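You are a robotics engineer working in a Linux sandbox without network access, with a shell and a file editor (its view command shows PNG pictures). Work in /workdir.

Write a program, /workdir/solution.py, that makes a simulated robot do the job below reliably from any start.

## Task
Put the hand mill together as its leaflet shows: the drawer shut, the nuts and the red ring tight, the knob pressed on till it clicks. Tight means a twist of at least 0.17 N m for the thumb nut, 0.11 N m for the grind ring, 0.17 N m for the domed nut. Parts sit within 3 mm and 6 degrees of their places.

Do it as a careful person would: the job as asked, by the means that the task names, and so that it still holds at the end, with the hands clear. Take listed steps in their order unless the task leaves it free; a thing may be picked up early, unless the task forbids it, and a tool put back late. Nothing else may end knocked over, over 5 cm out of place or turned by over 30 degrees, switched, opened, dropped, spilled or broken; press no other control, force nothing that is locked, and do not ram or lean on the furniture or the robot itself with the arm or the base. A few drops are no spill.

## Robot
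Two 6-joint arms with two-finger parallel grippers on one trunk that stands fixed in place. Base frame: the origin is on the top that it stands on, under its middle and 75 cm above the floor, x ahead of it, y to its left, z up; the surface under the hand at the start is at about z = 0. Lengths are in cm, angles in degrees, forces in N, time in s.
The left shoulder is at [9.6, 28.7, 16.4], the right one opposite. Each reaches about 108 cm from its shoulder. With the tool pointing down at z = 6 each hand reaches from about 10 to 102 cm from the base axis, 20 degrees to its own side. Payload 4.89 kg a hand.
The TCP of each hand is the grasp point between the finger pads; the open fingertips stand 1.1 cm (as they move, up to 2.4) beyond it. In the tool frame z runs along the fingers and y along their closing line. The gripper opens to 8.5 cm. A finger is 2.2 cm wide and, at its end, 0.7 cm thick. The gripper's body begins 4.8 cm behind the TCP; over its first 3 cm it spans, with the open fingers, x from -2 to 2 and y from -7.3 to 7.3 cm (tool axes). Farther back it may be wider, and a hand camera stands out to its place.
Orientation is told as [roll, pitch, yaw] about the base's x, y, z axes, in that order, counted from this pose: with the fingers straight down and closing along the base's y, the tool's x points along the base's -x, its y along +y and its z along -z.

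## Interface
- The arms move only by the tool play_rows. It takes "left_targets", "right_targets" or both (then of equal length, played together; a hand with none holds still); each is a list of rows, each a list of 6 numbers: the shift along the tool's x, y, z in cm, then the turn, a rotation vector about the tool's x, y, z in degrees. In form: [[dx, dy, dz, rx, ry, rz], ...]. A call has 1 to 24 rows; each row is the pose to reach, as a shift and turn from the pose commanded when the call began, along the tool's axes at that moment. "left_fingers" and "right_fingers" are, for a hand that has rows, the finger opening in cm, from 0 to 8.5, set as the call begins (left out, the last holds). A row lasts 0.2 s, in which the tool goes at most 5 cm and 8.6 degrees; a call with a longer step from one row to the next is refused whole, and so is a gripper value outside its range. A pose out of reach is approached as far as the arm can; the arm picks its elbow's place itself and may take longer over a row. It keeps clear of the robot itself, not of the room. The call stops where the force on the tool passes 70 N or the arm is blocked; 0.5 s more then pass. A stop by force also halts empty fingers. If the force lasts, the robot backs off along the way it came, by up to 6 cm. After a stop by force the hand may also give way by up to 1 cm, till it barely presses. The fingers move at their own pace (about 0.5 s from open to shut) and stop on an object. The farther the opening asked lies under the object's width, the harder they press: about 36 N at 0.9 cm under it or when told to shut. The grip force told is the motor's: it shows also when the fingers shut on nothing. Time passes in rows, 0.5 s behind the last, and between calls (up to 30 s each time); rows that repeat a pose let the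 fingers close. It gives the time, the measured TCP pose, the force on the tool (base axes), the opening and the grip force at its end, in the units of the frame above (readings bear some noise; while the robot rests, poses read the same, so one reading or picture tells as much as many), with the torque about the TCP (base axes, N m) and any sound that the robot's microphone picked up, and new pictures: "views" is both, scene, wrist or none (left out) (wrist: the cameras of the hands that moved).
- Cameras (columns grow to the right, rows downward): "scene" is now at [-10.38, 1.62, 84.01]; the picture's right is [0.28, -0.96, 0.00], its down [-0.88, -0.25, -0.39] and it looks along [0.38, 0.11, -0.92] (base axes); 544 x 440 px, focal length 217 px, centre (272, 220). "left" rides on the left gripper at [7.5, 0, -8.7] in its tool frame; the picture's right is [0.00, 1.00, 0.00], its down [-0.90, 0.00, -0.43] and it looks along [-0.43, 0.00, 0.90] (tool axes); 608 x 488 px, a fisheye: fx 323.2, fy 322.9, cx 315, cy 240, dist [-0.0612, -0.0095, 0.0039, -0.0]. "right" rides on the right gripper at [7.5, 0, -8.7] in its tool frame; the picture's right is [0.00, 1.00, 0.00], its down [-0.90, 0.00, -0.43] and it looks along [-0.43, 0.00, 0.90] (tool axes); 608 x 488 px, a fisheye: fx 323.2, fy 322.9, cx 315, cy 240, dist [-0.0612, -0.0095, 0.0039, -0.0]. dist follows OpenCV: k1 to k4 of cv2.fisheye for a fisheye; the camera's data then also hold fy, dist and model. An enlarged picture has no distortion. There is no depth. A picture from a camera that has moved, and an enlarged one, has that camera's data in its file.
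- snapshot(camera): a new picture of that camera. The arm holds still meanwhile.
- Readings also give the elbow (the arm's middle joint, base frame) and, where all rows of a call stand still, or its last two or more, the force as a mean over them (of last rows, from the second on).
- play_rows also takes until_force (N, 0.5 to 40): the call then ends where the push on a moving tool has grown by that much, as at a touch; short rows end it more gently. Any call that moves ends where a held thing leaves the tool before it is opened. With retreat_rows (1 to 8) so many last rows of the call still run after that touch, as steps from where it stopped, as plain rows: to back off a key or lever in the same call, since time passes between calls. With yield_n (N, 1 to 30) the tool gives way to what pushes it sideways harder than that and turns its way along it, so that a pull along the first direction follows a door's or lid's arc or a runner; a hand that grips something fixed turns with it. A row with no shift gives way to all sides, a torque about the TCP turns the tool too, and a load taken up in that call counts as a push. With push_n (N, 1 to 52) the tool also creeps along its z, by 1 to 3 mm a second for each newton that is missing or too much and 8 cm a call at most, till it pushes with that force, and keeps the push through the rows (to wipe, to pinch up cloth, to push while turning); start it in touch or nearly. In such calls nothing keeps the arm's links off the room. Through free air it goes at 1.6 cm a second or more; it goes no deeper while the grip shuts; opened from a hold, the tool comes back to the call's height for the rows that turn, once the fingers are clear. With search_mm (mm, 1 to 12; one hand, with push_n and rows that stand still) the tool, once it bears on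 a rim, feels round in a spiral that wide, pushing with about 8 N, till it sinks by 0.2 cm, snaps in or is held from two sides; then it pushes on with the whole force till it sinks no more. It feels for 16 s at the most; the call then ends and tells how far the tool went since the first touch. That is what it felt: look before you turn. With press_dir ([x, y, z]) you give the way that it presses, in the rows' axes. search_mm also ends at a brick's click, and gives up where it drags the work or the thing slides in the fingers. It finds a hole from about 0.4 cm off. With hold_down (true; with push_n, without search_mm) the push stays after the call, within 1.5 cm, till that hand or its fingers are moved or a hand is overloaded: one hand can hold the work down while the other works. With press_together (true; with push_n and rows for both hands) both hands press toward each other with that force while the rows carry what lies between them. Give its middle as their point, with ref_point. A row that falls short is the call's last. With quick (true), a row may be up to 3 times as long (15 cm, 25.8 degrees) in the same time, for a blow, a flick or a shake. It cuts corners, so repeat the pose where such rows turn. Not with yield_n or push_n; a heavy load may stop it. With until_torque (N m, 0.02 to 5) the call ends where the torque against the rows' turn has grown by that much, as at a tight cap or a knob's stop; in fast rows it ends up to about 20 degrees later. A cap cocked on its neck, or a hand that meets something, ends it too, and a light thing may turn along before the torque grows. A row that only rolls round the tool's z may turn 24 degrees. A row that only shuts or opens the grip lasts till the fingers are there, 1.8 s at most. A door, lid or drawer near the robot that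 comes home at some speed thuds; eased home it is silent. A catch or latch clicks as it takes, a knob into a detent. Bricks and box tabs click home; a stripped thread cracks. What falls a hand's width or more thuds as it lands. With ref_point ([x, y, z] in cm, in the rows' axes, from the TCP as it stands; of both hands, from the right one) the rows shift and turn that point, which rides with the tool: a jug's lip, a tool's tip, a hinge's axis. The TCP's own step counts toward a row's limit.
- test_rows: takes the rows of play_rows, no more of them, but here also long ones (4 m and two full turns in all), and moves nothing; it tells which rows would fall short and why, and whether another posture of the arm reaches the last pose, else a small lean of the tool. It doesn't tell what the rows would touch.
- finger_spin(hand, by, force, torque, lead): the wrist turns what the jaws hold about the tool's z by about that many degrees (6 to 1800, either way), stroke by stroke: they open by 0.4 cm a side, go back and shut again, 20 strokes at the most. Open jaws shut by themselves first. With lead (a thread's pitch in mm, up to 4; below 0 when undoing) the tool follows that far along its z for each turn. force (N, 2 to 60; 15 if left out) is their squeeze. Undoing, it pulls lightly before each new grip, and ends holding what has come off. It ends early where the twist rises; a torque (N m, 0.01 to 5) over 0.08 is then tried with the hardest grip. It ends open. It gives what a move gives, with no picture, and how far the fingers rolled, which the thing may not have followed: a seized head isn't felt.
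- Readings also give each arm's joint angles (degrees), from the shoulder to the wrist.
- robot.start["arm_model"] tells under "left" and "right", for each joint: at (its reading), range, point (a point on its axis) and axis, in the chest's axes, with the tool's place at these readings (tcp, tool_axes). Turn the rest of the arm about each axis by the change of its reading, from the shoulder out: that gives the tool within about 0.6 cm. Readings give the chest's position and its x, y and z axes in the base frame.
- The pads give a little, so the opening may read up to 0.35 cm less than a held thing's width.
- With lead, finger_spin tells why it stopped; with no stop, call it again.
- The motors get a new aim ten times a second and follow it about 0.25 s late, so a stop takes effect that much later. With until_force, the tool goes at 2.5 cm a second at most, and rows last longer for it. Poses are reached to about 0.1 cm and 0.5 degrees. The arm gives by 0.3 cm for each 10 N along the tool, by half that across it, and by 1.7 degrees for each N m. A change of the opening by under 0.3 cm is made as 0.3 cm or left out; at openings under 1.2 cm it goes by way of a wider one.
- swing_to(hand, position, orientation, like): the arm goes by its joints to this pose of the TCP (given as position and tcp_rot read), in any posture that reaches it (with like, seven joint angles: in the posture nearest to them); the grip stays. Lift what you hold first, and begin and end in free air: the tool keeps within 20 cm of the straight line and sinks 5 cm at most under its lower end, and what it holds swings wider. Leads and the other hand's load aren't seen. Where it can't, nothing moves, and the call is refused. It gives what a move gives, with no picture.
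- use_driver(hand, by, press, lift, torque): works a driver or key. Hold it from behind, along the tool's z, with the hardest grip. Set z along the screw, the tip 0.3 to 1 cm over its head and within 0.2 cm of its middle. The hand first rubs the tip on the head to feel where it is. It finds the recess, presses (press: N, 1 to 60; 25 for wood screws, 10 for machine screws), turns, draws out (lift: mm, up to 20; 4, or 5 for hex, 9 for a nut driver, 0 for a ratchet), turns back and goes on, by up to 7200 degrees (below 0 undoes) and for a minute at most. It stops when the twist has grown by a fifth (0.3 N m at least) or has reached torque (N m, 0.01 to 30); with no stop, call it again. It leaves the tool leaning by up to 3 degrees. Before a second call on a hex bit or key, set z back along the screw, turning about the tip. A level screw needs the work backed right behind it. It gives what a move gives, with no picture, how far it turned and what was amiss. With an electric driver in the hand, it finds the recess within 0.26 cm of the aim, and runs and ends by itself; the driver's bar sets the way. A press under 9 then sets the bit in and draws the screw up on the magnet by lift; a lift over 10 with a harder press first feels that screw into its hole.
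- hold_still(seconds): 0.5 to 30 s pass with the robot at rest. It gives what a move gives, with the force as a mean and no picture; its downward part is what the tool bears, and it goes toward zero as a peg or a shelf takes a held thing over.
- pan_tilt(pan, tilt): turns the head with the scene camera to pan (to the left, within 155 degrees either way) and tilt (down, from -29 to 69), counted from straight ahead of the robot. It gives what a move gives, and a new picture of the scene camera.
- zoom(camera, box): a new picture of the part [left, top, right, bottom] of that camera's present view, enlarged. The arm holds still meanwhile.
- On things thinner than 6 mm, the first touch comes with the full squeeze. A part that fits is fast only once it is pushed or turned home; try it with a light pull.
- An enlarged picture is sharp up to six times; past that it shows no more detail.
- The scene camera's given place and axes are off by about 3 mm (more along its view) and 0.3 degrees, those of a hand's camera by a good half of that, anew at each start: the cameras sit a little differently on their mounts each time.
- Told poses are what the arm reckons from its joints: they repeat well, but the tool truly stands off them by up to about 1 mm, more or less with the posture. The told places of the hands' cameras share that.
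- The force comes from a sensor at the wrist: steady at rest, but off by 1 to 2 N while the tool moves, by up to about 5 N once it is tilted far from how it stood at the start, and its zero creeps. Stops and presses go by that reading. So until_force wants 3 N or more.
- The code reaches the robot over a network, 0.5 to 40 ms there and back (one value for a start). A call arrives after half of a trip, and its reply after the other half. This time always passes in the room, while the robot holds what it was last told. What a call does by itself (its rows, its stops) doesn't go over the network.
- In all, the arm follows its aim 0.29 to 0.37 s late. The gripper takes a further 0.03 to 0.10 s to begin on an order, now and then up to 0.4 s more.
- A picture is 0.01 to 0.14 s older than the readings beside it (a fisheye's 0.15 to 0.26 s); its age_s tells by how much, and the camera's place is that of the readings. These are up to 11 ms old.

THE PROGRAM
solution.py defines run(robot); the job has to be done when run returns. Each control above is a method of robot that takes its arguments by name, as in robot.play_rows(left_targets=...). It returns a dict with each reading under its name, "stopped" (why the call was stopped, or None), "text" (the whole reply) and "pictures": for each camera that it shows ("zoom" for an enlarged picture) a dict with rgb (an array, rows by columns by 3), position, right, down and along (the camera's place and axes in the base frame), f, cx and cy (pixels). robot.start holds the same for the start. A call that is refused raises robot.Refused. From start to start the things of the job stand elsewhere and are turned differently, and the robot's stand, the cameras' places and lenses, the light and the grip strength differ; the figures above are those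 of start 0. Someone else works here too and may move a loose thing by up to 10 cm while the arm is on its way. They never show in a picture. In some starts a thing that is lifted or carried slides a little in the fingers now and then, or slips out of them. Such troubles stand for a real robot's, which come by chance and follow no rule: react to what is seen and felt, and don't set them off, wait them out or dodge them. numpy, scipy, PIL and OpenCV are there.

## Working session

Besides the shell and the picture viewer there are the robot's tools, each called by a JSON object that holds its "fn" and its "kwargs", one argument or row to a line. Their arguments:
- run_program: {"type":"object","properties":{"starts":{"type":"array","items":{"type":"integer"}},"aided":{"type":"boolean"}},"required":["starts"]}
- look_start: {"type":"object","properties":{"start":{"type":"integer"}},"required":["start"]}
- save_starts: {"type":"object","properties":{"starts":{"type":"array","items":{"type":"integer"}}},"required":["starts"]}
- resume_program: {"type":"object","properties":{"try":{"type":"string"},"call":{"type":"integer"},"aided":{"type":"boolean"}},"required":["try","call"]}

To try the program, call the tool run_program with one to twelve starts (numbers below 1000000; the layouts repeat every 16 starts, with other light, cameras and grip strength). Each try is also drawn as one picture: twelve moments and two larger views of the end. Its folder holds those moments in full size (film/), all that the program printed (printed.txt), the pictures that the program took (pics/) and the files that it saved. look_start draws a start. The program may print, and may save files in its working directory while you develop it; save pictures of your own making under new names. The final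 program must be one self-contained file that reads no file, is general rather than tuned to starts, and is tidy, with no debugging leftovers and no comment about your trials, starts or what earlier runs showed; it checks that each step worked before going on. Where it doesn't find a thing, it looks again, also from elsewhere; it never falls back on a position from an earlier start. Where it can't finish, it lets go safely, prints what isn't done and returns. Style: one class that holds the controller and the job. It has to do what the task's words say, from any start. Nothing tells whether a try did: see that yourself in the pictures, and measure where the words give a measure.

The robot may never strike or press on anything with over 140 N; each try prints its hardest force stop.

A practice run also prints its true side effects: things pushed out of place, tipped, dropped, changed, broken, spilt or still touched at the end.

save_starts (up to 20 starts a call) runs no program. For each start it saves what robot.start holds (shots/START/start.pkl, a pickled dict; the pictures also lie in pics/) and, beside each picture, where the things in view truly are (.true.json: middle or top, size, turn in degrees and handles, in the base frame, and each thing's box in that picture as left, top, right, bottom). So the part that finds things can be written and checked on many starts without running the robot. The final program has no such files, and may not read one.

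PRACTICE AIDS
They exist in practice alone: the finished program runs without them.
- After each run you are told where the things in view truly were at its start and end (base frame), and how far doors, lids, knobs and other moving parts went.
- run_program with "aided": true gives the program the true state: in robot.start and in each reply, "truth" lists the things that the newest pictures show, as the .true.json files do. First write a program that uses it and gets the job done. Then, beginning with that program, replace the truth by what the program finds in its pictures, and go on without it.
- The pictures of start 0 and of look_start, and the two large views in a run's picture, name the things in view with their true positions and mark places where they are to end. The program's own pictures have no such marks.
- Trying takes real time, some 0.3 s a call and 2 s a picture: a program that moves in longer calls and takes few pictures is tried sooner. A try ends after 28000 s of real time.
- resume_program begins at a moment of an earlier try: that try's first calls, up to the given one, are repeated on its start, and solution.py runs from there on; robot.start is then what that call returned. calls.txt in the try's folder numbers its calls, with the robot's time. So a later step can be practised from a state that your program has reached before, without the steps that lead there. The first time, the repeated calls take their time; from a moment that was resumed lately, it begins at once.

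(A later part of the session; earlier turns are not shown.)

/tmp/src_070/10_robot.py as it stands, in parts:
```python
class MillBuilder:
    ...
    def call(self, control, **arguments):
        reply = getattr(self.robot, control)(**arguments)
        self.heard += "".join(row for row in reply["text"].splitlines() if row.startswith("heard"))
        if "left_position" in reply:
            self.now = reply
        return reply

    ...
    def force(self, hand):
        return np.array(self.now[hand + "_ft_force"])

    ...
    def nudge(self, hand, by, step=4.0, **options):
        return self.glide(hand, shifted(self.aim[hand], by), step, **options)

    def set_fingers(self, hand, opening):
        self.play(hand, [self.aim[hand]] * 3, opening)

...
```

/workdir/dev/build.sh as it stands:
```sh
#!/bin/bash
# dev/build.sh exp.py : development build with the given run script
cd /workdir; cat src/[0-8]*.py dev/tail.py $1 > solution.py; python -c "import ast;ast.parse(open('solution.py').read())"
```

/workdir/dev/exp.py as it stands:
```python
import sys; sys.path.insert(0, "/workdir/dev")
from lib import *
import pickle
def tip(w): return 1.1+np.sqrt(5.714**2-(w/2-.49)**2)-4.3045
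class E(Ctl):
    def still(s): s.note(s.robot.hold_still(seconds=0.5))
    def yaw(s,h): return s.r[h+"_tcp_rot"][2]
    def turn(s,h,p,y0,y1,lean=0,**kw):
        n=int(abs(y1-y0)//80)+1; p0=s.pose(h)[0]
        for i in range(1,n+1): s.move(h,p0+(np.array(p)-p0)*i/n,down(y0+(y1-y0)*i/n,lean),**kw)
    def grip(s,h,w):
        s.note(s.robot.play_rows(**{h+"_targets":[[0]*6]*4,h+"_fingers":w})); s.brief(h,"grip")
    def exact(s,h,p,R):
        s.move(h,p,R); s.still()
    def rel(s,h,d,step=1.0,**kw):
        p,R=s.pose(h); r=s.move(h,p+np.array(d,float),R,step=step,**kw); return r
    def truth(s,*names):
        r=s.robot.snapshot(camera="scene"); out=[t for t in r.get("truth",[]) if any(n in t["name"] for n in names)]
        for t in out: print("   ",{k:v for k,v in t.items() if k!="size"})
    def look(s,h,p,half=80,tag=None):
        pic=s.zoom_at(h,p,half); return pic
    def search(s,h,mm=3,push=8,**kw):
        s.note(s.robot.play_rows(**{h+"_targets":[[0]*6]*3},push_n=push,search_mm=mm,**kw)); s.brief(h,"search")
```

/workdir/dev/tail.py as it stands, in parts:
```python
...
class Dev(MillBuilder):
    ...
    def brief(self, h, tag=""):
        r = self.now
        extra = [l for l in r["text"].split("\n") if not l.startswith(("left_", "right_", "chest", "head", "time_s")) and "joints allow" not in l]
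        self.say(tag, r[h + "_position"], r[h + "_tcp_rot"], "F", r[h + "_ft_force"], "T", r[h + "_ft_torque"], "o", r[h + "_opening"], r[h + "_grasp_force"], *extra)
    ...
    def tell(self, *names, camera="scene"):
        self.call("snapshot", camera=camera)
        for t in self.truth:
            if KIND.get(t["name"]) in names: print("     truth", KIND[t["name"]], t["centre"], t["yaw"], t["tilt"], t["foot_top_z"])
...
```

View /workdir/runs/070_start3004/film.png

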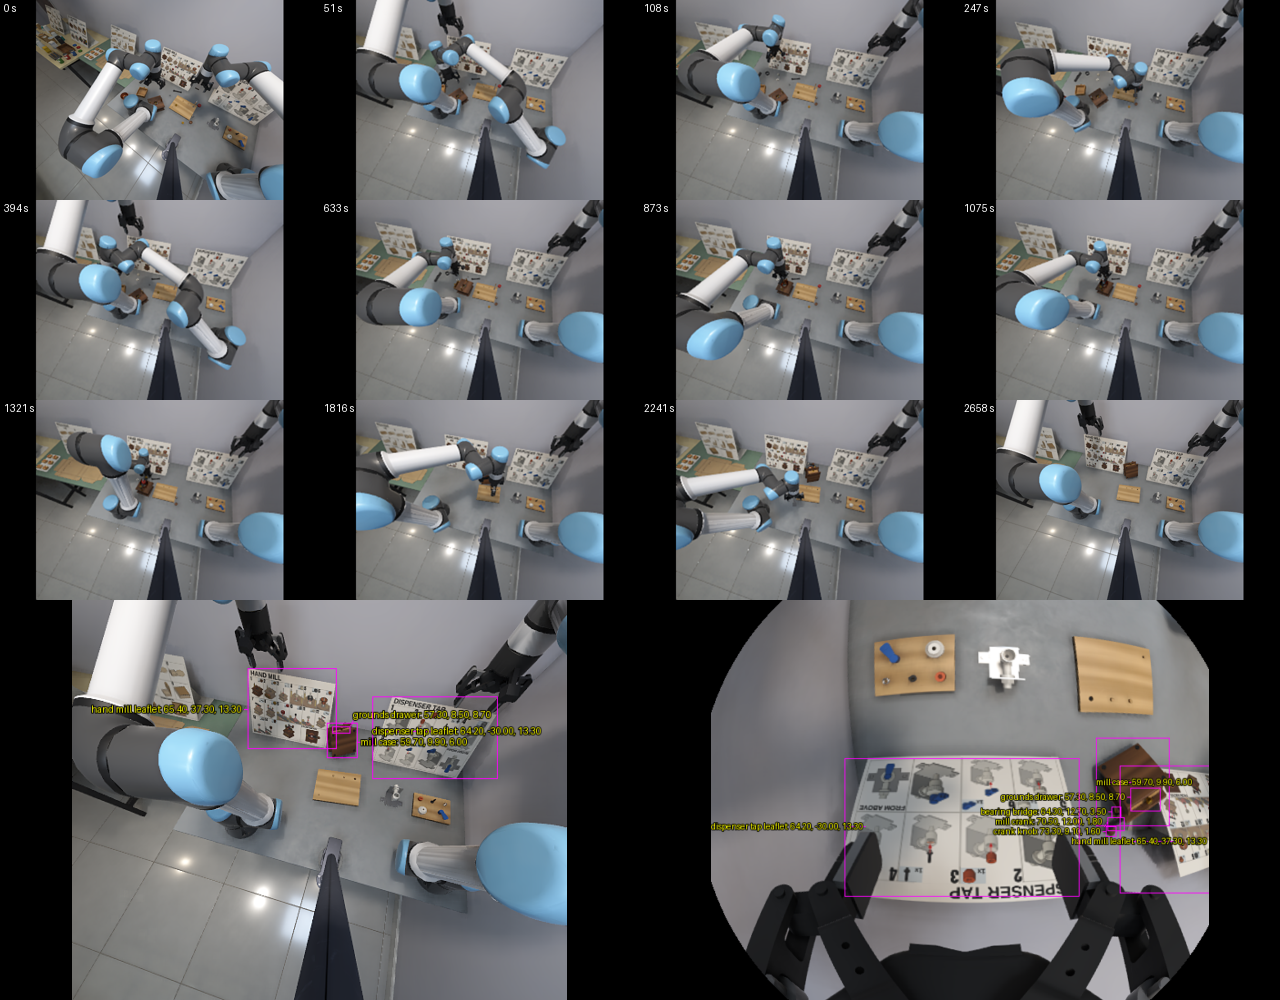

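```bash
cd /workdir; python - <<'E'
L=[l.split() for l in open('runs/070_start3004/calls.txt')]
last=max(i for i,l in enumerate(L) if l[3]=='finger_spin')
print(' | '.join(f"{l[0]} {l[1]} {l[3][:5]}" for l in L[last:last+150]))
E
ls runs/070_start3004/pics | awk 'NR>250 && NR<420' | grep png | tr '\n' ' '; sed -n '1,/def press_knob/p' src/55_screw.py
```

```text
1212_zoom.png 1214_zoom.png 1216_zoom.png 1218_zoom.png 1220_zoom.png 1223_zoom.png 1225_zoom.png 1228_zoom.png 122_zoom.png 1230_zoom.png 1232_zoom.png 125_zoom.png 128_zoom.png 131_zoom.png 133_zoom.png 137_zoom.png 139_zoom.png 143_zoom.png 145_zoom.png 147_zoom.png 151_zoom.png 154_zoom.png 157_zoom.png 160_zoom.png 162_zoom.png 164_zoom.png 167_zoom.png 169_zoom.png 171_zoom.png 173_zoom.png 178_zoom.png 180_zoom.png 182_zoom.png 184_zoom.png 186_zoom.png 189_zoom.png 194_zoom.png 199_zoom.png 208_zoom.png 210_zoom.png 214_zoom.png 220_zoom.png 227_zoom.png 230_zoom.png 232_zoom.png 236_zoom.png 238_zoom.png 241_zoom.png 243_zoom.png 245_zoom.png 247_zoom.png 250_zoom.png 252_zoom.png 254_zoom.png 263_zoom.png 266_zoom.png 268_zoom.png 271_zoom.png 273_zoom.png 275_zoom.png 280_zoom.png 282_zoom.png 284_zoom.png 287_zoom.png 293_zoom.png 294_zoom.png 300_zoom.png 301_zoom.png 304_zoom.png 310_zoom.png 312_zoom.png 313_zoom.png 324_zoom.png 325_zoom.png 328_zoom.png 334_zoom.png 336_zoom.png 337_zoom.png 349_zoom.png 350_zoom.png 352_zoom.png 357_zoom.png 359_zoom.png 360_zoom.png     # ---------------------------------------------------------------- threads
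    def roll(self, hand, degrees, step, fingers=None, wait=0, **options):
        """Turns the tool about its own axis, clockwise from above, after the fingers have had so many rows."""
        start, count = self.aim[hand], int(abs(degrees) / step) + 1
        turns = [start @ frame(turn=degrees * (k + 1) / count * Z) for k in range(count)]
        return self.play(hand, [start] * wait + turns, fingers, **options)

    def twist(self, hand):
        return self.now[hand + "_ft_torque"][2]

    def sweep(self, hand, name, other):
        """The widest stroke that the hand can make on a threaded part, with the other arm's balls where they are:
        the yaw at which it begins and its span; or None."""
        kind, yaws = kind_of(name), np.arange(0, 360, 10)
        place = carry(self.things["case"].pose, (PLACES[name][0], 0, PLACES[name][1] + 0.5 + fingertip(BANDS[kind][1])))
        obstacles, free = self.obstacles([name, "crank"]), True
        for up in (2.5, 0):
            joints = joints_for(hand, [hand_pose(place + up * Z, yaw) for yaw in yaws])
            free &= self.room(hand, joints, BANDS[kind][1] + 0.8, obstacles, None, other) > 0.25
        for half in range(8, 2, -1):
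            fits = np.all([np.roll(free, k) for k in range(-half, half + 1)], 0)
            if fits.any():
                return yaws[fits][np.abs(joints[fits, 5]).argmin()] + 10 * half, 20 * half
        return None

    def screw(self, hand, thing, start, span):
        """Runs a part that rests on its thread down to its seat, stroke by stroke, and tightens it."""
        (pitch, tight), (_, seat, above, _) = THREADS[thing.kind], PLACES[thing.name]
        width, height, turned_by = BANDS[thing.kind][1], thing.pose[2, 3], 0
        expected = max(height - seat, 0) / pitch * 360
        first = hand_pose(thing.pose[:3, 3] + (0.5 + fingertip(width)) * Z, start)
        self.travel(hand, shifted(first, 2.5 * Z), width + 0.8)
        self.glide(hand, first, 0.8)
        while turned_by < expected + 900:
            top = self.aim[hand]
            stopped = self.roll(hand, span, 9 if turned_by + span > expected - 200 else 23, 0, 3, until_torque=0.08)
            if self.opening(hand) < width - 0.4:
                self.forget(thing)
                raise RuntimeError(f"the {thing.name} has left its thread")
            done = turn_of(inverse(top) @ self.aim[hand])[2]
            turned_by += done
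            self.brief(hand, f"stroke {turned_by:.0f}")
            self.roll(hand, -done, 23, width + 0.8, 3 if stopped else 2)
            thing.pose[2, 3] = max(height - turned_by / 360 * pitch, seat)
            if stopped and (felt := self.tighten(hand, width, span, tight)):
                self.say("tight", thing.name, turned_by / 360, felt)
                if turned_by < expected - 540:
                    self.undo(hand, thing, span, turned_by + 360)
                    raise RuntimeError(f"the {thing.name} has jammed on its thread")
                thing.pose[2, 3] = seat
                self.back_out(hand)
                return
            if height - thing.pose[2, 3] - (first[2, 3] - self.aim[hand][2, 3]) > 0.1:
                self.glide(hand, shifted(first, (thing.pose[2, 3] - height) * Z))
        thing.fitted, thing.pose[2, 3] = False, seat + above
        raise RuntimeError(f"the {thing.name} does not take its thread")

    def tighten(self, hand, width, span, tight):
        """Turns on in small steps till the twist is well over what counts as tight, then opens and turns back.
        Returns the greatest twist felt if that was enough."""
        top, zero, felt = self.aim[hand], self.twist(hand), [0.0]
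        self.set_fingers(hand, 0)
        while 4 * len(felt) < min(span, 64) and max(felt) < tight + 0.07 and (len(felt) < 7 or max(felt) > 0.05):
            self.roll(hand, 4, 5)
            felt.append(self.twist(hand) - zero)
        self.say("felt", np.array(felt), zero)
        self.roll(hand, -turn_of(inverse(top) @ self.aim[hand])[2], 23, width + 0.8, 4)
        return max(felt) if max(felt) > tight + 0.025 else None

    def undo(self, hand, thing, span, degrees):
        """Unscrews a part, which then lies loose on its thread."""
        for _ in range(int(degrees / span) + 1):
            self.roll(hand, span, 23, BANDS[thing.kind][1] + 0.8, 2)
            self.roll(hand, -span, 12, 0, 3)
        thing.fitted, thing.pose[2, 3] = False, sum(PLACES[thing.name][1:3])

    def start_thread(self, name, hands):
        """Sets the part on its thread unless it is there, and has one of these hands see where it sits."""
        case, (x, seat, above, entry) = self.things["case"], PLACES[name]
        if not self.located(name).fitted:
            hand = self.bring(name, hands)
            self.leave(hand, seat + above)
            if hand in hands:
                return hand
        hand, thing = hands[0], self.things[name]
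        self.park(OTHER[hand])
        start, span = self.sweep(hand, name, self.body(OTHER[hand]))
        tip = carry(case.pose, (x, 0, entry))
        self.find_mill(hand, hand_pose(tip + 5 * Z, start - span / 2), tip)
        thing.pose = case.pose @ frame((x, 0, thing.pose[2, 3]))
        return hand

    def screwing_hands(self, name):
        return [hand for hand in HANDS if self.sweep(hand, name, self.parked[OTHER[hand]].balls)]

    def fasten(self, name):
        """Puts a thumb nut or the ring on and screws it tight."""
        hands = self.screwing_hands(name)
        if not hands:
            raise RuntimeError(f"there is no room to turn the {name}")
        hand = self.start_thread(name, hands)
        self.screw(hand, self.things[name], *self.sweep(hand, name, self.parked[OTHER[hand]].balls))

    # ---------------------------------------------------------------- the crank, its nut and its knob
    def cages(self, crank_yaw):
        """The ways for one hand to keep the crank from turning, its fingers on both sides of the crank's end,
        while the other turns the domed nut; the roomiest first."""
        case, obstacles, ways = self.things["case"].pose, self.obstacles(["crank", "dome"]), []
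        yaw = yaw_of(case) + crank_yaw
        end = carry(case, PLACES["crank"][1] * Z) + 7.6 * heading(yaw)
        for hand, lean in itertools.product(HANDS, (-60, 60, -45, -75, 75, 90, -90)):
            pose = hand_pose(end, yaw + 180 * (lean < 0), lean) @ frame((1.0 - fingertip(2.6)) * Z)
            joints = joints_for(OTHER[hand], [pose, pose @ frame(-5 * Z)])
            if self.room(OTHER[hand], joints, 2.6, obstacles).min() > 0.8 and strain(joints).max() < 1.2:
                arm = np.vstack([placed(pose, gripper_balls(2.6)), arm_at(OTHER[hand], joints[0])[1]])
                if stroke := self.sweep(hand, "dome", arm):
                    cost = strain(joints[0]) + (160 - stroke[1]) / 60 + abs(abs(lean) - 60) / 60 + self.whim()
                    ways.append(Record(hand=hand, pose=pose, stroke=stroke, cost=cost))
        return sorted(ways, key=lambda way: way.cost)

    def choose_crank_yaw(self):
        """Picks a direction for the crank in which it can be held; over a corner of the case if possible,
        so that the push on the knob does not tip the mill. Returns whether there is one."""
        options = [(way.cost + abs(yaw) / 180 + 1.5 * (yaw % 90 == 0), yaw)
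                   for yaw in range(-135, 181, 45) for way in self.cages(yaw)[:1]]
        self.crank_yaw = min(options, default=(0, 0))[1]
        return bool(options)

    def square_spindle(self):
        """Turns the spindle's square to suit the crank, by shutting the fingers on it. Where they meet
        its corners, they try from another side."""
        case = self.things["case"]
        for hand in sorted(HANDS, key=self.is_parked):
            place = carry(case.pose, (PLACES["spindle"][1] + 11.05 + fingertip(0.7)) * Z)
            poses = np.array([hand_pose(place, yaw_of(case.pose) + self.crank_yaw + yaw) for yaw in range(0, 360, 90)])
            pose, _ = self.station(hand, poses, 0.7, 2.0, self.obstacles(["collar"]), self.obstacles(PLACES), np.inf)
            if pose is not None:
                self.park(OTHER[hand])
                pose = inverse(case.pose) @ pose
                self.find_mill(hand, shifted(case.pose @ pose, 5 * Z), carry(case.pose, SPINDLE_TIP * Z))
                self.travel(hand, shifted(case.pose @ pose, 3 * Z), 2.0)
                self.glide(hand, case.pose @ pose, 1.0)
                for turn in (0, 30, -30, 45):
                    self.roll(hand, turn, 15)
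                    self.roll(hand, -turn, 8, 0.45, 5)
                    flats = 0.62 < self.opening(hand) < 0.78
                    self.brief(hand, "square")
                    self.set_fingers(hand, 2.0)
                    if flats:
                        self.back_out(hand)
                        return
        raise RuntimeError("the spindle's square cannot be set")

    def fit_crank(self):
        if not self.located("crank").fitted:
            self.choose_crank_yaw()
            self.say("crank yaw", self.crank_yaw)
            self.square_spindle()
            self.put_on("crank")

    def fasten_dome(self):
        """Screws the domed nut tight while the other hand keeps the crank from turning."""
        ways = self.cages(self.crank_yaw)
        if not ways:
            raise RuntimeError("there is no room to hold the crank")
        hand = self.start_thread("dome", [ways[0].hand])
        holder, dome = OTHER[hand], self.things["dome"]
        self.find_crank(hand)
        self.park(hand)
        for way in self.cages(self.crank_yaw):
            if way.hand == hand and self.travel(holder, way.pose @ frame(-5 * Z), 2.6, needed=False):
                if self.glide(holder, way.pose, 1.0, until_force=8):
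                    raise RuntimeError("the fingers met the crank")
                self.screw(hand, dome, *way.stroke)
                self.park(hand)
                self.back_out(holder)
                self.park(holder)
                return
        raise RuntimeError("the other hand does not get to the crank")

    def press_knob(self):Traceback (most recent call last):
  File "<stdin>", line 2, in <module>
ValueError: max() iterable argument is empty
```

```bash
cd /workdir; python - <<'E'
L=[l.split() for l in open('runs/070_start3004/calls.txt')]
print(' | '.join(f"{l[0]} {float(l[1]):.0f} {l[3][:2]}" for l in L if 1560<float(l[1])<1900))
E
ls runs/070_start3004/pics | grep png | sort -n | awk -F_ '$1>700 && $1<900' | tr '\n' ' '; cat runs/070_start3004/pics/$(ls runs/070_start3004/pics | grep json | sort -n | sed -n 200p)
```

```text
697 1562 pl | 698 1566 pl | 699 1568 pl | 700 1570 pl | 701 1573 pl | 702 1575 pl | 703 1579 pl | 704 1582 pl | 705 1585 pl | 706 1588 pl | 707 1589 pl | 708 1595 pl | 709 1598 pl | 710 1602 pl | 711 1604 pl | 712 1605 pl | 713 1606 pl | 714 1607 pl | 715 1608 pl | 716 1608 pl | 717 1609 pl | 718 1610 pl | 719 1611 pl | 720 1612 pl | 721 1614 pl | 722 1615 pl | 723 1618 pl | 724 1620 pl | 725 1625 pl | 726 1630 pl | 727 1631 pl | 728 1631 zo | 729 1634 pl | 730 1636 pl | 731 1637 pl | 732 1639 pl | 733 1639 zo | 734 1644 pl | 735 1644 zo | 736 1644 zo | 737 1644 zo | 738 1646 pl | 739 1648 pl | 740 1651 pl | 741 1652 ho | 742 1653 pl | 743 1654 pl | 744 1655 pl | 745 1656 pl | 746 1657 pl | 747 1658 pl | 748 1659 pl | 749 1660 pl | 750 1661 pl | 751 1662 pl | 752 1663 pl | 753 1664 pl | 754 1665 pl | 755 1666 pl | 756 1668 pl | 757 1669 pl | 758 1670 pl | 759 1672 pl | 760 1675 pl | 761 1677 pl | 762 1678 ho | 763 1679 pl | 764 1680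 ho | 765 1681 pl | 766 1682 ho | 767 1683 pl | 768 1685 pl | 769 1687 pl | 770 1689 pl | 771 1689 zo | 772 1693 pl | 773 1693 zo | 774 1699 pl | 775 1702 pl | 776 1702 zo | 777 1704 pl | 778 1704 zo | 779 1710 pl | 780 1712 pl | 781 1712 zo | 782 1718 pl | 783 1718 zo | 784 1722 pl | 785 1722 zo | 786 1726 pl | 787 1726 zo | 788 1731 pl | 789 1731 zo | 790 1736 pl | 791 1739 pl | 792 1739 zo | 793 1743 pl | 794 1743 zo | 795 1749 pl | 796 1750 pl | 797 1750 zo | 798 1756 pl | 799 1756 zo | 800 1759 pl | 801 1759 zo | 802 1762 pl | 803 1762 zo | 804 1765 pl | 805 1765 zo | 806 1771 pl | 807 1775 pl | 808 1775 zo | 809 1778 pl | 810 1778 zo | 811 1785 pl | 812 1787 pl | 813 1787 zo | 814 1790 pl | 815 1790 zo | 816 1795 pl | 817 1795 zo | 818 1799 pl | 819 1799 zo | 820 1804 pl | 821 1804 zo | 822 1809 pl | 823 1810 pl | 824 1811 pl | 825 1812 pl | 826 1816 pl | 827 1817 pl | 828 1818 pl | 829 1820 pl | 830 1821 pl | 831 1821 zo | 832 1826 pl | 833 1828 pl | 834 1829 zo | 835 1833 pl | 836 1839 pl | 837 1839 pl | 838 1841 pl | 839 1841 zo | 840 1846 pl | 841 1846 zo | 842 1850 pl | 843 1850 zo | 844 1857 pl | 845 1857 zo | 846 1863 pl | 847 1865 pl | 848 1865 zo | 849 1869 pl | 850 1869 zo | 851 1875 pl | 852 1877 pl | 853 1877 zo | 854 1882 pl | 855 1882 zo | 856 1888 pl | 857 1892 pl | 858 1892 zo | 859 1898 pl | 860 1898 zo
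702_zoom.png 710_zoom.png 713_zoom.png 717_zoom.png 722_zoom.png 725_zoom.png 726_zoom.png 733_zoom.png 788_zoom.png 794_zoom.png 796_zoom.png 797_zoom.png 798_zoom.png 832_zoom.png 834_zoom.png 837_zoom.png 839_zoom.png 842_zoom.png 844_zoom.png 847_zoom.png 849_zoom.png 851_zoom.png 854_zoom.png 856_zoom.png 859_zoom.png 861_zoom.png 863_zoom.png 865_zoom.png 867_zoom.png 870_zoom.png 872_zoom.png 875_zoom.png 877_zoom.png 879_zoom.png 881_zoom.png 883_zoom.png 894_zoom.png 897_zoom.png {"position": [40.67, -17.5, 30.57], "right": [-0.6425, -0.7663, 0.0001], "down": [-0.5904, 0.4951, 0.6374], "along": [-0.4884, 0.4094, -0.7706], "f": 299.3, "cx": 317.0, "cy": 412.0, "age_s": 0.202}
```

```bash
cd /workdir; cat > dev/e17.py <<'E'

def run(robot):
    robot.start["pictures"] = {}
    b = Dev(robot); h = "left"
    b.brief(h, "start")
    b.tell("knob", "crank", "case", camera="left")
    b.nudge(h, -2.6 * Z, 0.2, until_force=4); b.brief(h, "lowered")
    b.call("hold_still", seconds=0.5); b.brief(h, "held")
    b.tell("knob", "crank", "case", camera="left")
    for _ in range(14):
        b.nudge(h, -0.12 * Z); b.brief(h, "press")
        if b.force(h)[2] > 36: break
    b.tell("knob", "crank", "case", camera="left")
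E
dev/build.sh dev/e17.py; grep -h -B3 -A14 "lowered knob" runs/066_start188/log.txt | cut -c1-200 | tail -20
```

```text
#678 1527s/1581 tip spindle [34.67 29.34 5.40 y-171.3 t0.0] share 0.00 moved [-0.   -0.   -0.02] [-0.13  0.09 -0.  ] | true err [-0.07 -0.04 -0.  ] yaw -51 tilt 0
#679 1527s/1581 in hand knob [41.34 21.28 23.41 y-12.0 t0.2] share 0.53 moved [ 0.01 -0.   -0.02] [0.   0.03 0.  ] | true err [ 0.06 -0.08 -0.01] yaw -7 tilt 1
#680 1527s/1582 crank crank [34.68 29.30 16.27 y-135.9 t0.2] share 0.71 moved [-0.04  0.03  0.  ] [ 0.14 -0.1  -4.5 ] | true err [-0.06 -0.06 -0.06] yaw -135 tilt 0
#684 1534s/1588 lowered knob 0.70 [29.27, 24.0, 20.83] [0.0, 0.2, -11.2] F [0.2, -0.1, 1.7] T [-0.08, 0.2, 0.04] o 2.76 43.8
#686 1536s/1592 lowered knob 0.44 [29.31, 24.08, 20.57] [-0.1, -0.2, -11.7] F [0.6, 0.5, 0.2] T [-0.06, 0.11, 0.04] o 2.76 44.1
#688 1539s/1596 lowered knob -0.17 [29.33, 24.04, 19.96] [-0.2, -0.1, -11.2] F [-0.3, -0.7, 2.2] T [-0.02, 0.13, 0.03] o 2.76 44.1
#689 1540s/1598 press [29.31, 24.03, 19.92] [-0.2, -0.2, -11.2] F [0.1, -0.3, 2.0] T [-0.03, 0.13, 0.02] o 2.76 43.9
#690 1542s/1600 press [29.29, 24.0, 19.82] [-0.2, -0.2, -11.2] F [-0.5, -0.7, 2.7] T [-0.01, 0.08, 0.03] o 2.76 43.5
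#691 1543s/1602 press [29.26, 24.06, 19.73] [-0.2, -0.2, -11.2] F [-0.7, -1.6, 4.5] T [-0.04, 0.11, 0.04] o 2.76 43.9
#692 1544s/1604 press [29.31, 24.02, 19.69] [-0.2, -0.2, -11.2] F [-1.6, -2.0, 4.8] T [-0.07, 0.14, 0.04] o 2.76 44.0
#693 1545s/1606 press [29.3, 23.99, 19.55] [-0.1, -0.4, -11.2] F [-0.9, -1.2, 6.3] T [-0.01, 0.08, 0.03] o 2.76 44.1
#694 1546s/1608 press [29.28, 24.01, 19.5] [-0.3, -0.3, -11.2] F [-3.3, -3.6, 7.9] T [-0.08, 0.14, 0.03] o 2.76 44.0
#695 1547s/1610 press [29.24, 24.03, 19.43] [-0.2, -0.4, -11.2] F [-2.8, -2.7, 8.6] T [-0.09, 0.06, 0.03] o 2.76 43.7
#696 1548s/1612 press [29.28, 23.95, 19.37] [-0.2, -0.3, -11.2] F [-4.5, -4.0, 10.2] T [-0.1, 0.02, 0.03] o 2.76 43.4
#697 1549s/1614 press [29.33, 23.91, 19.27] [-0.2, -0.3, -11.2] F [-4.8, -4.6, 11.5] T [-0.09, 0.08, 0.03] o 2.76 44.0
#698 1550s/1615 press [29.29, 23.89, 19.2] [-0.2, -0.3, -11.2] F [-4.8, -3.6, 12.8] T [-0.13, 0.09, 0.04] o 2.76 43.9
#699 1551s/1617 press [29.27, 23.92, 19.13] [-0.3, -0.3, -11.2] F [-6.5, -5.7, 14.3] T [-0.15, 0.07, 0.03] o 2.76 44.1
#700 1552s/1619 press [29.24, 23.9, 19.03] [-0.4, -0.3, -11.3] F [-5.5, -6.3, 15.1] T [-0.2, 0.18, 0.02] o 2.76 44.0
#701 1553s/1621 press [29.22, 23.89, 18.97] [-0.4, -0.3, -11.3] F [-5.7, -5.3, 15.0] T [-0.18, 0.17, 0.03] o 2.73 43.2
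#702 1554s/1623 press [29.23, 23.86, 18.84] [-0.4, -0.3, -11.3] F [-5.8, -6.5, 15.9] T [-0.27, 0.21, 0.01] o 2.73 43.1
```

{"fn": "resume_program", "kwargs": {
  "try": "070_start3004",
  "call": 739,
  "aided": true
}}

```text
start 3004: the program ran to its end; ended at 1666 s after 19 calls; force stops 0; side effects: mill crank is still touched; mill knob is still touched; picture: runs/071_start3004/film.png
truly, at the start (base frame, cm): mill case middle [21.1, 30.3, 6.9], turned 144.0 degrees; grounds drawer middle [26.0, 51.2, 1.9], turned 108.0 degrees; mill spindle middle [40.3, 0.5, 6.8], turned -90.0 degrees; cone burr middle [48.0, 41.1, 0.9], turned 31.0 degrees; ring burr middle [46.6, 53.1, 0.9], turned -75.0 degrees; bean hopper middle [11.1, 61.5, 2.1], turned -113.0 degrees; bearing bridge middle [39.9, 61.2, 0.9], turned 174.0 degrees; mill spring middle [38.9, 25.6, 0.6], turned -156.0 degrees; spring collar middle [41.9, 39.8, 0.4], turned -175.0 degrees; mill crank middle [47.7, 21.9, 1.1], turned -71.0 degrees; thumb nut middle [32.0, 14.6, 2.1], turned 31.0 degrees; thumb nut middle [21.0, 1.3, 0.7], turned -41.0 degrees; grind ring middle [45.4, -3.8, 0.7], turned -21.0 degrees; domed nut middle [31.7, -3.3, 1.1], turned 169.0 degrees; crank knob middle [24.9, -4.2, 1.5], turned -83.0 degrees; mill parts board middle [34.8, 8.5, 1.1], turned -90.0 degrees
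truly, at the end (base frame, cm): mill case middle [32.9, 28.1, 6.9], turned 172.0 degrees; mill spindle middle [32.9, 28.0, 11.8], turned -54.0 degrees; cone burr middle [32.9, 28.0, 7.5], turned -45.0 degrees; ring burr middle [33.0, 28.0, 7.5], turned -143.0 degrees; bean hopper middle [32.9, 28.0, 9.7], turned -156.0 degrees; bearing bridge middle [33.0, 28.0, 12.7], turned 172.0 degrees; mill spring middle [33.0, 28.0, 14.7], turned -128.0 degrees; spring collar middle [32.9, 28.0, 15.8], turned 171.0 degrees; mill crank middle [29.9, 25.8, 17.0], turned -144.0 degrees; thumb nut middle [38.2, 27.3, 13.3], turned 39.0 degrees; thumb nut middle [27.7, 28.8, 13.3], turned -105.0 degrees; grind ring middle [33.0, 28.0, 13.4], turned 7.0 degrees; domed nut middle [32.9, 27.9, 17.9], turned -82.0 degrees; crank knob middle [26.7, 23.5, 17.9], turned -32.0 degrees; mill parts board middle [34.8, 8.5, 1.1], turned -90.0 degrees; hand mill leaflet middle [64.1, 33.9, 13.3], turned -90.0 degrees
truly, parts that move: pizza box lid flap turns from 90 (shut) to 0 (open) degrees: 0 at the start, 0 to 0 on the way, 0 at the end
#0 1648s/797 start [26.79, 23.69, 21.94] [-0.1, -0.2, -22.0] F [-1.0, -0.2, -0.4] T [0.01, -0.15, 0.01] o 2.72 42.9
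     truth case [32.9, 28.0, 6.9] 172.0 0 [0.0, 13.7]
     truth crank [29.9, 25.9, 17.3] -146.0 1 [16.2, 18.4]
     truth knob [26.7, 23.7, 20.7] -32.0 2 [19.2, 22.3]
#2 1651s/801 lowered [26.78, 23.63, 19.36] [0.0, -0.2, -22.0] F [-1.8, -0.6, 1.9] T [0.03, -0.15, 0.01] o 2.72 43.5
#3 1652s/802 held [26.78, 23.63, 19.36] [0.0, -0.2, -22.0] F [-1.8, -0.7, 1.9] T [0.05, -0.15, 0.01] o 2.72 43.1
     truth case [32.9, 28.0, 6.9] 172.0 0 [0.0, 13.7]
     truth crank [29.9, 25.9, 17.0] -145.0 4 [15.6, 18.5]
     truth knob [26.7, 23.7, 18.2] -32.0 2 [16.6, 19.7]
#5 1653s/805 press [26.75, 23.64, 19.29] [0.0, -0.2, -22.0] F [-2.5, -1.2, 2.9] T [0.04, -0.13, 0.01] o 2.72 42.7
#6 1654s/807 press [26.75, 23.59, 19.19] [0.0, -0.3, -22.0] F [-2.5, -1.0, 3.7] T [0.04, -0.16, 0.02] o 2.72 42.8
#7 1655s/809 press [26.71, 23.61, 19.12] [-0.1, -0.3, -22.0] F [-3.5, -2.4, 4.2] T [0.06, -0.17, 0.02] o 2.72 43.0
#8 1656s/811 press [26.77, 23.57, 19.03] [-0.1, -0.3, -22.0] F [-5.4, -3.1, 6.2] T [0.03, -0.2, 0.01] o 2.72 43.1
#9 1657s/814 press [26.73, 23.6, 18.99] [0.0, -0.4, -22.0] F [-4.1, -2.3, 6.4] T [0.0, -0.21, 0.01] o 2.72 43.0
#10 1658s/816 press [26.73, 23.53, 18.88] [0.0, -0.3, -22.0] F [-5.9, -3.3, 8.2] T [0.05, -0.22, 0.02] o 2.72 43.3
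#11 1659s/818 press [26.73, 23.54, 18.84] [0.0, -0.4, -22.0] F [-6.9, -4.4, 9.6] T [0.07, -0.23, 0.02] o 2.72 43.3
#12 1660s/820 press [26.74, 23.55, 18.78] [0.0, -0.4, -22.0] F [-7.5, -4.7, 11.3] T [0.07, -0.22, 0.02] o 2.72 43.4
#13 1661s/821 press [26.73, 23.55, 18.73] [0.0, -0.4, -22.0] F [-7.7, -4.9, 12.4] T [0.12, -0.23, 0.01] o 2.72 43.2
#14 1662s/823 press [26.71, 23.54, 18.65] [0.0, -0.4, -22.0] F [-8.2, -4.9, 14.3] T [0.08, -0.22, 0.03] o 2.72 42.9
#15 1663s/825 press [26.73, 23.5, 18.6] [0.0, -0.4, -22.0] F [-8.3, -5.0, 15.3] T [0.13, -0.22, 0.03] o 2.72 42.8
#16 1664s/827 press [26.77, 23.44, 18.92] [0.1, -0.6, -21.9] F [-9.4, -5.3, 27.4] T [0.1, -0.22, 0.06] o 2.72 43.3
#17 1665s/829 press [26.78, 23.44, 18.92] [0.1, -0.7, -21.9] F [-11.7, -7.1, 31.5] T [0.15, -0.25, 0.06] o 2.72 42.7
#18 1666s/830 press [26.78, 23.44, 18.91] [0.2, -0.7, -21.9] F [-12.2, -7.1, 33.9] T [0.17, -0.26, 0.08] o 2.72 43.2
     truth case [32.9, 28.1, 6.9] 172.0 0 [0.0, 13.7]
     truth crank [29.9, 25.8, 17.0] -144.0 5 [15.4, 18.5]
     truth knob [26.7, 23.5, 17.9] -32.0 2 [16.3, 19.4]
```

```bash
cd /workdir; for r in 188 183 182 181; do echo == $r; grep -h -A32 "lowered knob" runs/066_start$r/log.txt | grep "press\|NOTE\|lowered" | cut -c1-170 | tail -6; done; cat runs/071_start3004/printed.txt | grep -i "heard\|NOTE"
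```

```text
== 188
#699 1551s/1617 press [29.27, 23.92, 19.13] [-0.3, -0.3, -11.2] F [-6.5, -5.7, 14.3] T [-0.15, 0.07, 0.03] o 2.76 44.1
#700 1552s/1619 press [29.24, 23.9, 19.03] [-0.4, -0.3, -11.3] F [-5.5, -6.3, 15.1] T [-0.2, 0.18, 0.02] o 2.76 44.0
#701 1553s/1621 press [29.22, 23.89, 18.97] [-0.4, -0.3, -11.3] F [-5.7, -5.3, 15.0] T [-0.18, 0.17, 0.03] o 2.73 43.2
#702 1554s/1623 press [29.23, 23.86, 18.84] [-0.4, -0.3, -11.3] F [-5.8, -6.5, 15.9] T [-0.27, 0.21, 0.01] o 2.73 43.1
  NOTE 703 heard: snap
#703 1555s/1625 press [29.26, 23.81, 18.73] [-0.4, -0.2, -11.5] F [-8.1, -8.9, 16.7] T [-0.22, 0.15, -0.01] o 2.73 44.2 heard: snap
== 183
#648 1448s/1430 press [33.79, 21.22, 19.16] [0.3, -0.3, -32.5] F [7.1, -3.4, 12.9] T [0.14, 0.12, 0.03] o 2.73 38.3
#649 1449s/1432 press [33.82, 21.27, 19.12] [0.3, -0.3, -32.5] F [7.1, -3.8, 13.6] T [0.11, 0.08, 0.03] o 2.73 37.8
#650 1450s/1434 press [33.84, 21.22, 19.04] [0.3, -0.4, -32.5] F [8.8, -4.5, 15.8] T [0.11, 0.05, 0.02] o 2.73 38.0
#651 1451s/1436 press [33.84, 21.23, 19.01] [0.3, -0.4, -32.5] F [9.4, -4.4, 16.4] T [0.09, 0.06, 0.03] o 2.73 37.8
  NOTE 652 heard: snap
#652 1452s/1438 press [33.85, 21.25, 18.88] [0.4, -0.5, -32.5] F [10.1, -4.6, 17.1] T [0.1, 0.05, 0.01] o 2.73 38.0 heard: snap
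== 182
#609 1374s/1407 press [41.48, 5.61, 19.11] [0.3, -0.2, -49.5] F [5.4, -4.2, 11.5] T [-0.02, 0.11, 0.02] o 2.77 44.9
#610 1375s/1409 press [41.51, 5.62, 19.04] [0.3, -0.1, -49.5] F [4.3, -2.6, 12.4] T [-0.04, 0.09, 0.01] o 2.77 44.8
#611 1376s/1411 press [41.49, 5.61, 19.02] [0.4, -0.3, -49.5] F [6.8, -4.2, 12.9] T [-0.07, 0.1, 0.01] o 2.77 45.2
#612 1377s/1413 press [41.53, 5.58, 18.94] [0.4, -0.3, -49.5] F [6.1, -4.1, 14.6] T [-0.02, 0.02, 0.01] o 2.77 44.6
  NOTE 613 heard: snap
#613 1378s/1415 press [41.57, 5.55, 18.83] [0.4, -0.4, -49.6] F [6.6, -3.7, 15.4] T [-0.11, 0.0, -0.03] o 2.77 44.2 heard: snap
== 181
#732 1621s/1588 press [31.9, 3.77, 18.51] [0.0, -0.2, 42.5] F [-6.7, -5.4, 18.5] T [-0.18, -0.06, -0.02] o 2.67 30.3
#733 1622s/1590 press [31.92, 3.77, 18.44] [0.0, -0.2, 42.5] F [-6.8, -5.2, 19.6] T [-0.17, -0.07, -0.02] o 2.67 30.3
#734 1623s/1593 press [31.97, 3.77, 18.39] [0.0, -0.2, 42.5] F [-6.8, -5.3, 19.8] T [-0.17, -0.04, -0.01] o 2.67 31.2
#735 1624s/1594 press [31.95, 3.74, 18.33] [0.0, -0.3, 42.5] F [-5.8, -4.3, 21.9] T [-0.2, -0.06, -0.01] o 2.67 30.8
  NOTE 736 heard: snap
#736 1625s/1596 press [31.98, 3.77, 18.05] [0.0, -0.3, 42.6] F [-6.4, -3.9, 21.4] T [-0.24, 0.02, 0.05] o 2.67 30.6 heard: snap
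```

```bash
cd /workdir; cat > dev/e17.py <<'E'

def run(robot):
    robot.start["pictures"] = {}
    b = Dev(robot); h = "left"
    b.nudge(h, -2.6 * Z, 0.2, until_force=4); b.brief(h, "lowered")
    b.call("hold_still", seconds=0.5)
    for k in range(14):
        b.nudge(h, -0.12 * Z)
        if k > 8: b.brief(h, "press"); b.tell("knob", "crank", "spindle", camera="left")
        if b.force(h)[2] > 24: break
    print(b.now["text"][-400:])
    b.nudge(h, 1.0 * Z, 0.2); b.brief(h, "eased"); b.tell("knob", "crank", "spindle", camera="left")
    b.set_fingers(h, 3.6); b.brief(h, "open"); b.tell("knob", "crank", "spindle", camera="left")
    b.set_fingers(h, 0)
    for k in range(6):
        b.nudge(h, 0.3 * Z, 0.2); b.brief(h, "pull"); b.tell("knob", "crank", "spindle", camera="left")
E
dev/build.sh dev/e17.py
```

```text
(no output)
```

{"fn": "resume_program", "kwargs": {
  "try": "070_start3004",
  "call": 739,
  "aided": true
}}

```text
start 3004: the program ran to its end; ended at 1677 s after 34 calls; force stops 0; side effects: mill knob is still touched; picture: runs/072_start3004/film.png
truly, at the start (base frame, cm): mill case middle [21.1, 30.3, 6.9], turned 144.0 degrees; grounds drawer middle [26.0, 51.2, 1.9], turned 108.0 degrees; mill spindle middle [40.3, 0.5, 6.8], turned -90.0 degrees; cone burr middle [48.0, 41.1, 0.9], turned 31.0 degrees; ring burr middle [46.6, 53.1, 0.9], turned -75.0 degrees; bean hopper middle [11.1, 61.5, 2.1], turned -113.0 degrees; bearing bridge middle [39.9, 61.2, 0.9], turned 174.0 degrees; mill spring middle [38.9, 25.6, 0.6], turned -156.0 degrees; spring collar middle [41.9, 39.8, 0.4], turned -175.0 degrees; mill crank middle [47.7, 21.9, 1.1], turned -71.0 degrees; thumb nut middle [32.0, 14.6, 2.1],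 turned 31.0 degrees; thumb nut middle [21.0, 1.3, 0.7], turned -41.0 degrees; grind ring middle [45.4, -3.8, 0.7], turned -21.0 degrees; domed nut middle [31.7, -3.3, 1.1], turned 169.0 degrees; crank knob middle [24.9, -4.2, 1.5], turned -83.0 degrees; mill parts board middle [34.8, 8.5, 1.1], turned -90.0 degrees
truly, at the end (base frame, cm): mill case middle [32.9, 28.1, 6.9], turned 172.0 degrees; mill spindle middle [32.9, 28.0, 11.8], turned -55.0 degrees; cone burr middle [32.9, 28.0, 7.5], turned -46.0 degrees; ring burr middle [33.0, 28.0, 7.5], turned -143.0 degrees; bean hopper middle [32.9, 28.0, 9.7], turned -156.0 degrees; bearing bridge middle [33.0, 28.0, 12.7], turned 172.0 degrees; mill spring middle [33.0, 28.0, 14.7], turned -128.0 degrees; spring collar middle [32.9, 28.0, 15.7], turned 171.0 degrees; mill crank middle [29.9, 25.9, 17.2], turned -145.0 degrees; thumb nut middle [38.2, 27.3, 13.3], turned 39.0 degrees; thumb nut middle [27.7, 28.8, 13.3], turned -105.0 degrees; grind ring middle [33.0, 28.0, 13.4], turned 7.0 degrees; domed nut middle [32.9, 28.0, 17.9], turned -83.0 degrees; crank knob middle [26.7, 23.7, 19.8], turned -31.0 degrees; mill parts board middle [34.8, 8.5, 1.1], turned -90.0 degrees; hand mill leaflet middle [64.1, 33.9, 13.3], turned -90.0 degrees
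58.2]
left joints allow a turn about the tool's z of: [160.0, -180.0]
chest position: [-0.0, 0.0, 16.4]
chest axes: [[1.0, 0.0, 0.0003], [0.0, 1.0, 0.0002], [-0.0003, -0.0002, 1.0]]
head pan, tilt: [15.1, 66.0]
#18 1666s/39 eased [26.78, 23.57, 19.01] [0.0, -0.3, -22.0] F [-2.3, -1.1, 3.2] T [0.06, -0.21, 0.02] o 2.72 42.8
     truth spindle [32.9, 28.0, 11.8] -55.0 1 [5.4, 18.2]
     truth crank [29.8, 25.8, 17.0] -145.0 5 [15.5, 18.5]
     truth knob [26.7, 23.6, 18.0] -32.0 2 [16.4, 19.5]
#20 1668s/42 open [26.79, 23.6, 19.06] [0.2, -0.5, -22.0] F [-0.6, -0.5, 4.4] T [0.04, -0.19, -0.03] o 3.68 0.5
     truth spindle [32.9, 28.0, 11.8] -55.0 1 [5.4, 18.2]
     truth crank [29.8, 25.9, 17.1] -145.0 3 [15.8, 18.5]
     truth knob [26.6, 23.7, 18.3] -32.0 3 [16.7, 19.9]
#23 1670s/47 pull [26.8, 23.61, 19.21] [-0.1, -0.1, -22.0] F [-1.6, -0.2, 0.3] T [0.01, -0.21, -0.01] o 2.72 44.4
     truth spindle [32.9, 28.0, 11.8] -55.0 1 [5.4, 18.2]
     truth crank [29.8, 25.9, 17.1] -145.0 3 [15.7, 18.5]
     truth knob [26.7, 23.7, 18.3] -31.0 3 [16.7, 19.9]
#25 1672s/49 pull [26.82, 23.64, 19.43] [-0.1, -0.1, -22.0] F [-0.7, 0.0, -0.8] T [0.01, -0.16, 0.0] o 2.72 44.0
     truth spindle [32.9, 28.0, 11.8] -55.0 1 [5.4, 18.2]
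     truth crank [29.9, 25.9, 17.2] -145.0 2 [16.0, 18.4]
     truth knob [26.7, 23.7, 18.5] -31.0 3 [16.9, 20.1]
#27 1673s/52 pull [26.8, 23.64, 19.76] [-0.1, -0.1, -22.0] F [-0.8, -0.2, -1.3] T [-0.01, -0.13, -0.01] o 2.72 43.4
     truth spindle [32.9, 28.0, 11.8] -55.0 1 [5.4, 18.2]
     truth crank [29.9, 25.9, 17.2] -145.0 1 [16.0, 18.4]
     truth knob [26.7, 23.7, 18.8] -31.0 3 [17.3, 20.4]
#29 1674s/54 pull [26.82, 23.63, 20.05] [-0.1, -0.1, -22.0] F [-1.0, -0.2, -1.1] T [0.0, -0.16, 0.0] o 2.72 44.0
     truth spindle [32.9, 28.0, 11.8] -55.0 1 [5.4, 18.2]
     truth crank [29.9, 25.9, 17.2] -145.0 1 [16.0, 18.4]
     truth knob [26.7, 23.7, 19.1] -31.0 3 [17.5, 20.7]
#31 1676s/55 pull [26.82, 23.65, 20.36] [-0.1, -0.1, -22.0] F [-1.1, 0.0, -1.2] T [-0.04, -0.17, -0.01] o 2.72 43.7
     truth spindle [32.9, 28.0, 11.8] -55.0 1 [5.4, 18.2]
     truth crank [29.9, 25.9, 17.2] -145.0 1 [16.0, 18.4]
     truth knob [26.7, 23.7, 19.4] -31.0 3 [17.9, 21.0]
#33 1677s/56 pull [26.81, 23.67, 20.69] [-0.1, -0.1, -22.0] F [-1.2, -0.2, -0.8] T [0.0, -0.17, -0.01] o 2.72 43.4
     truth spindle [32.9, 28.0, 11.8] -55.0 1 [5.4, 18.2]
     truth crank [29.9, 25.9, 17.2] -145.0 1 [16.0, 18.4]
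     truth knob [26.7, 23.7, 19.8] -31.0 3 [18.2, 21.3]
```

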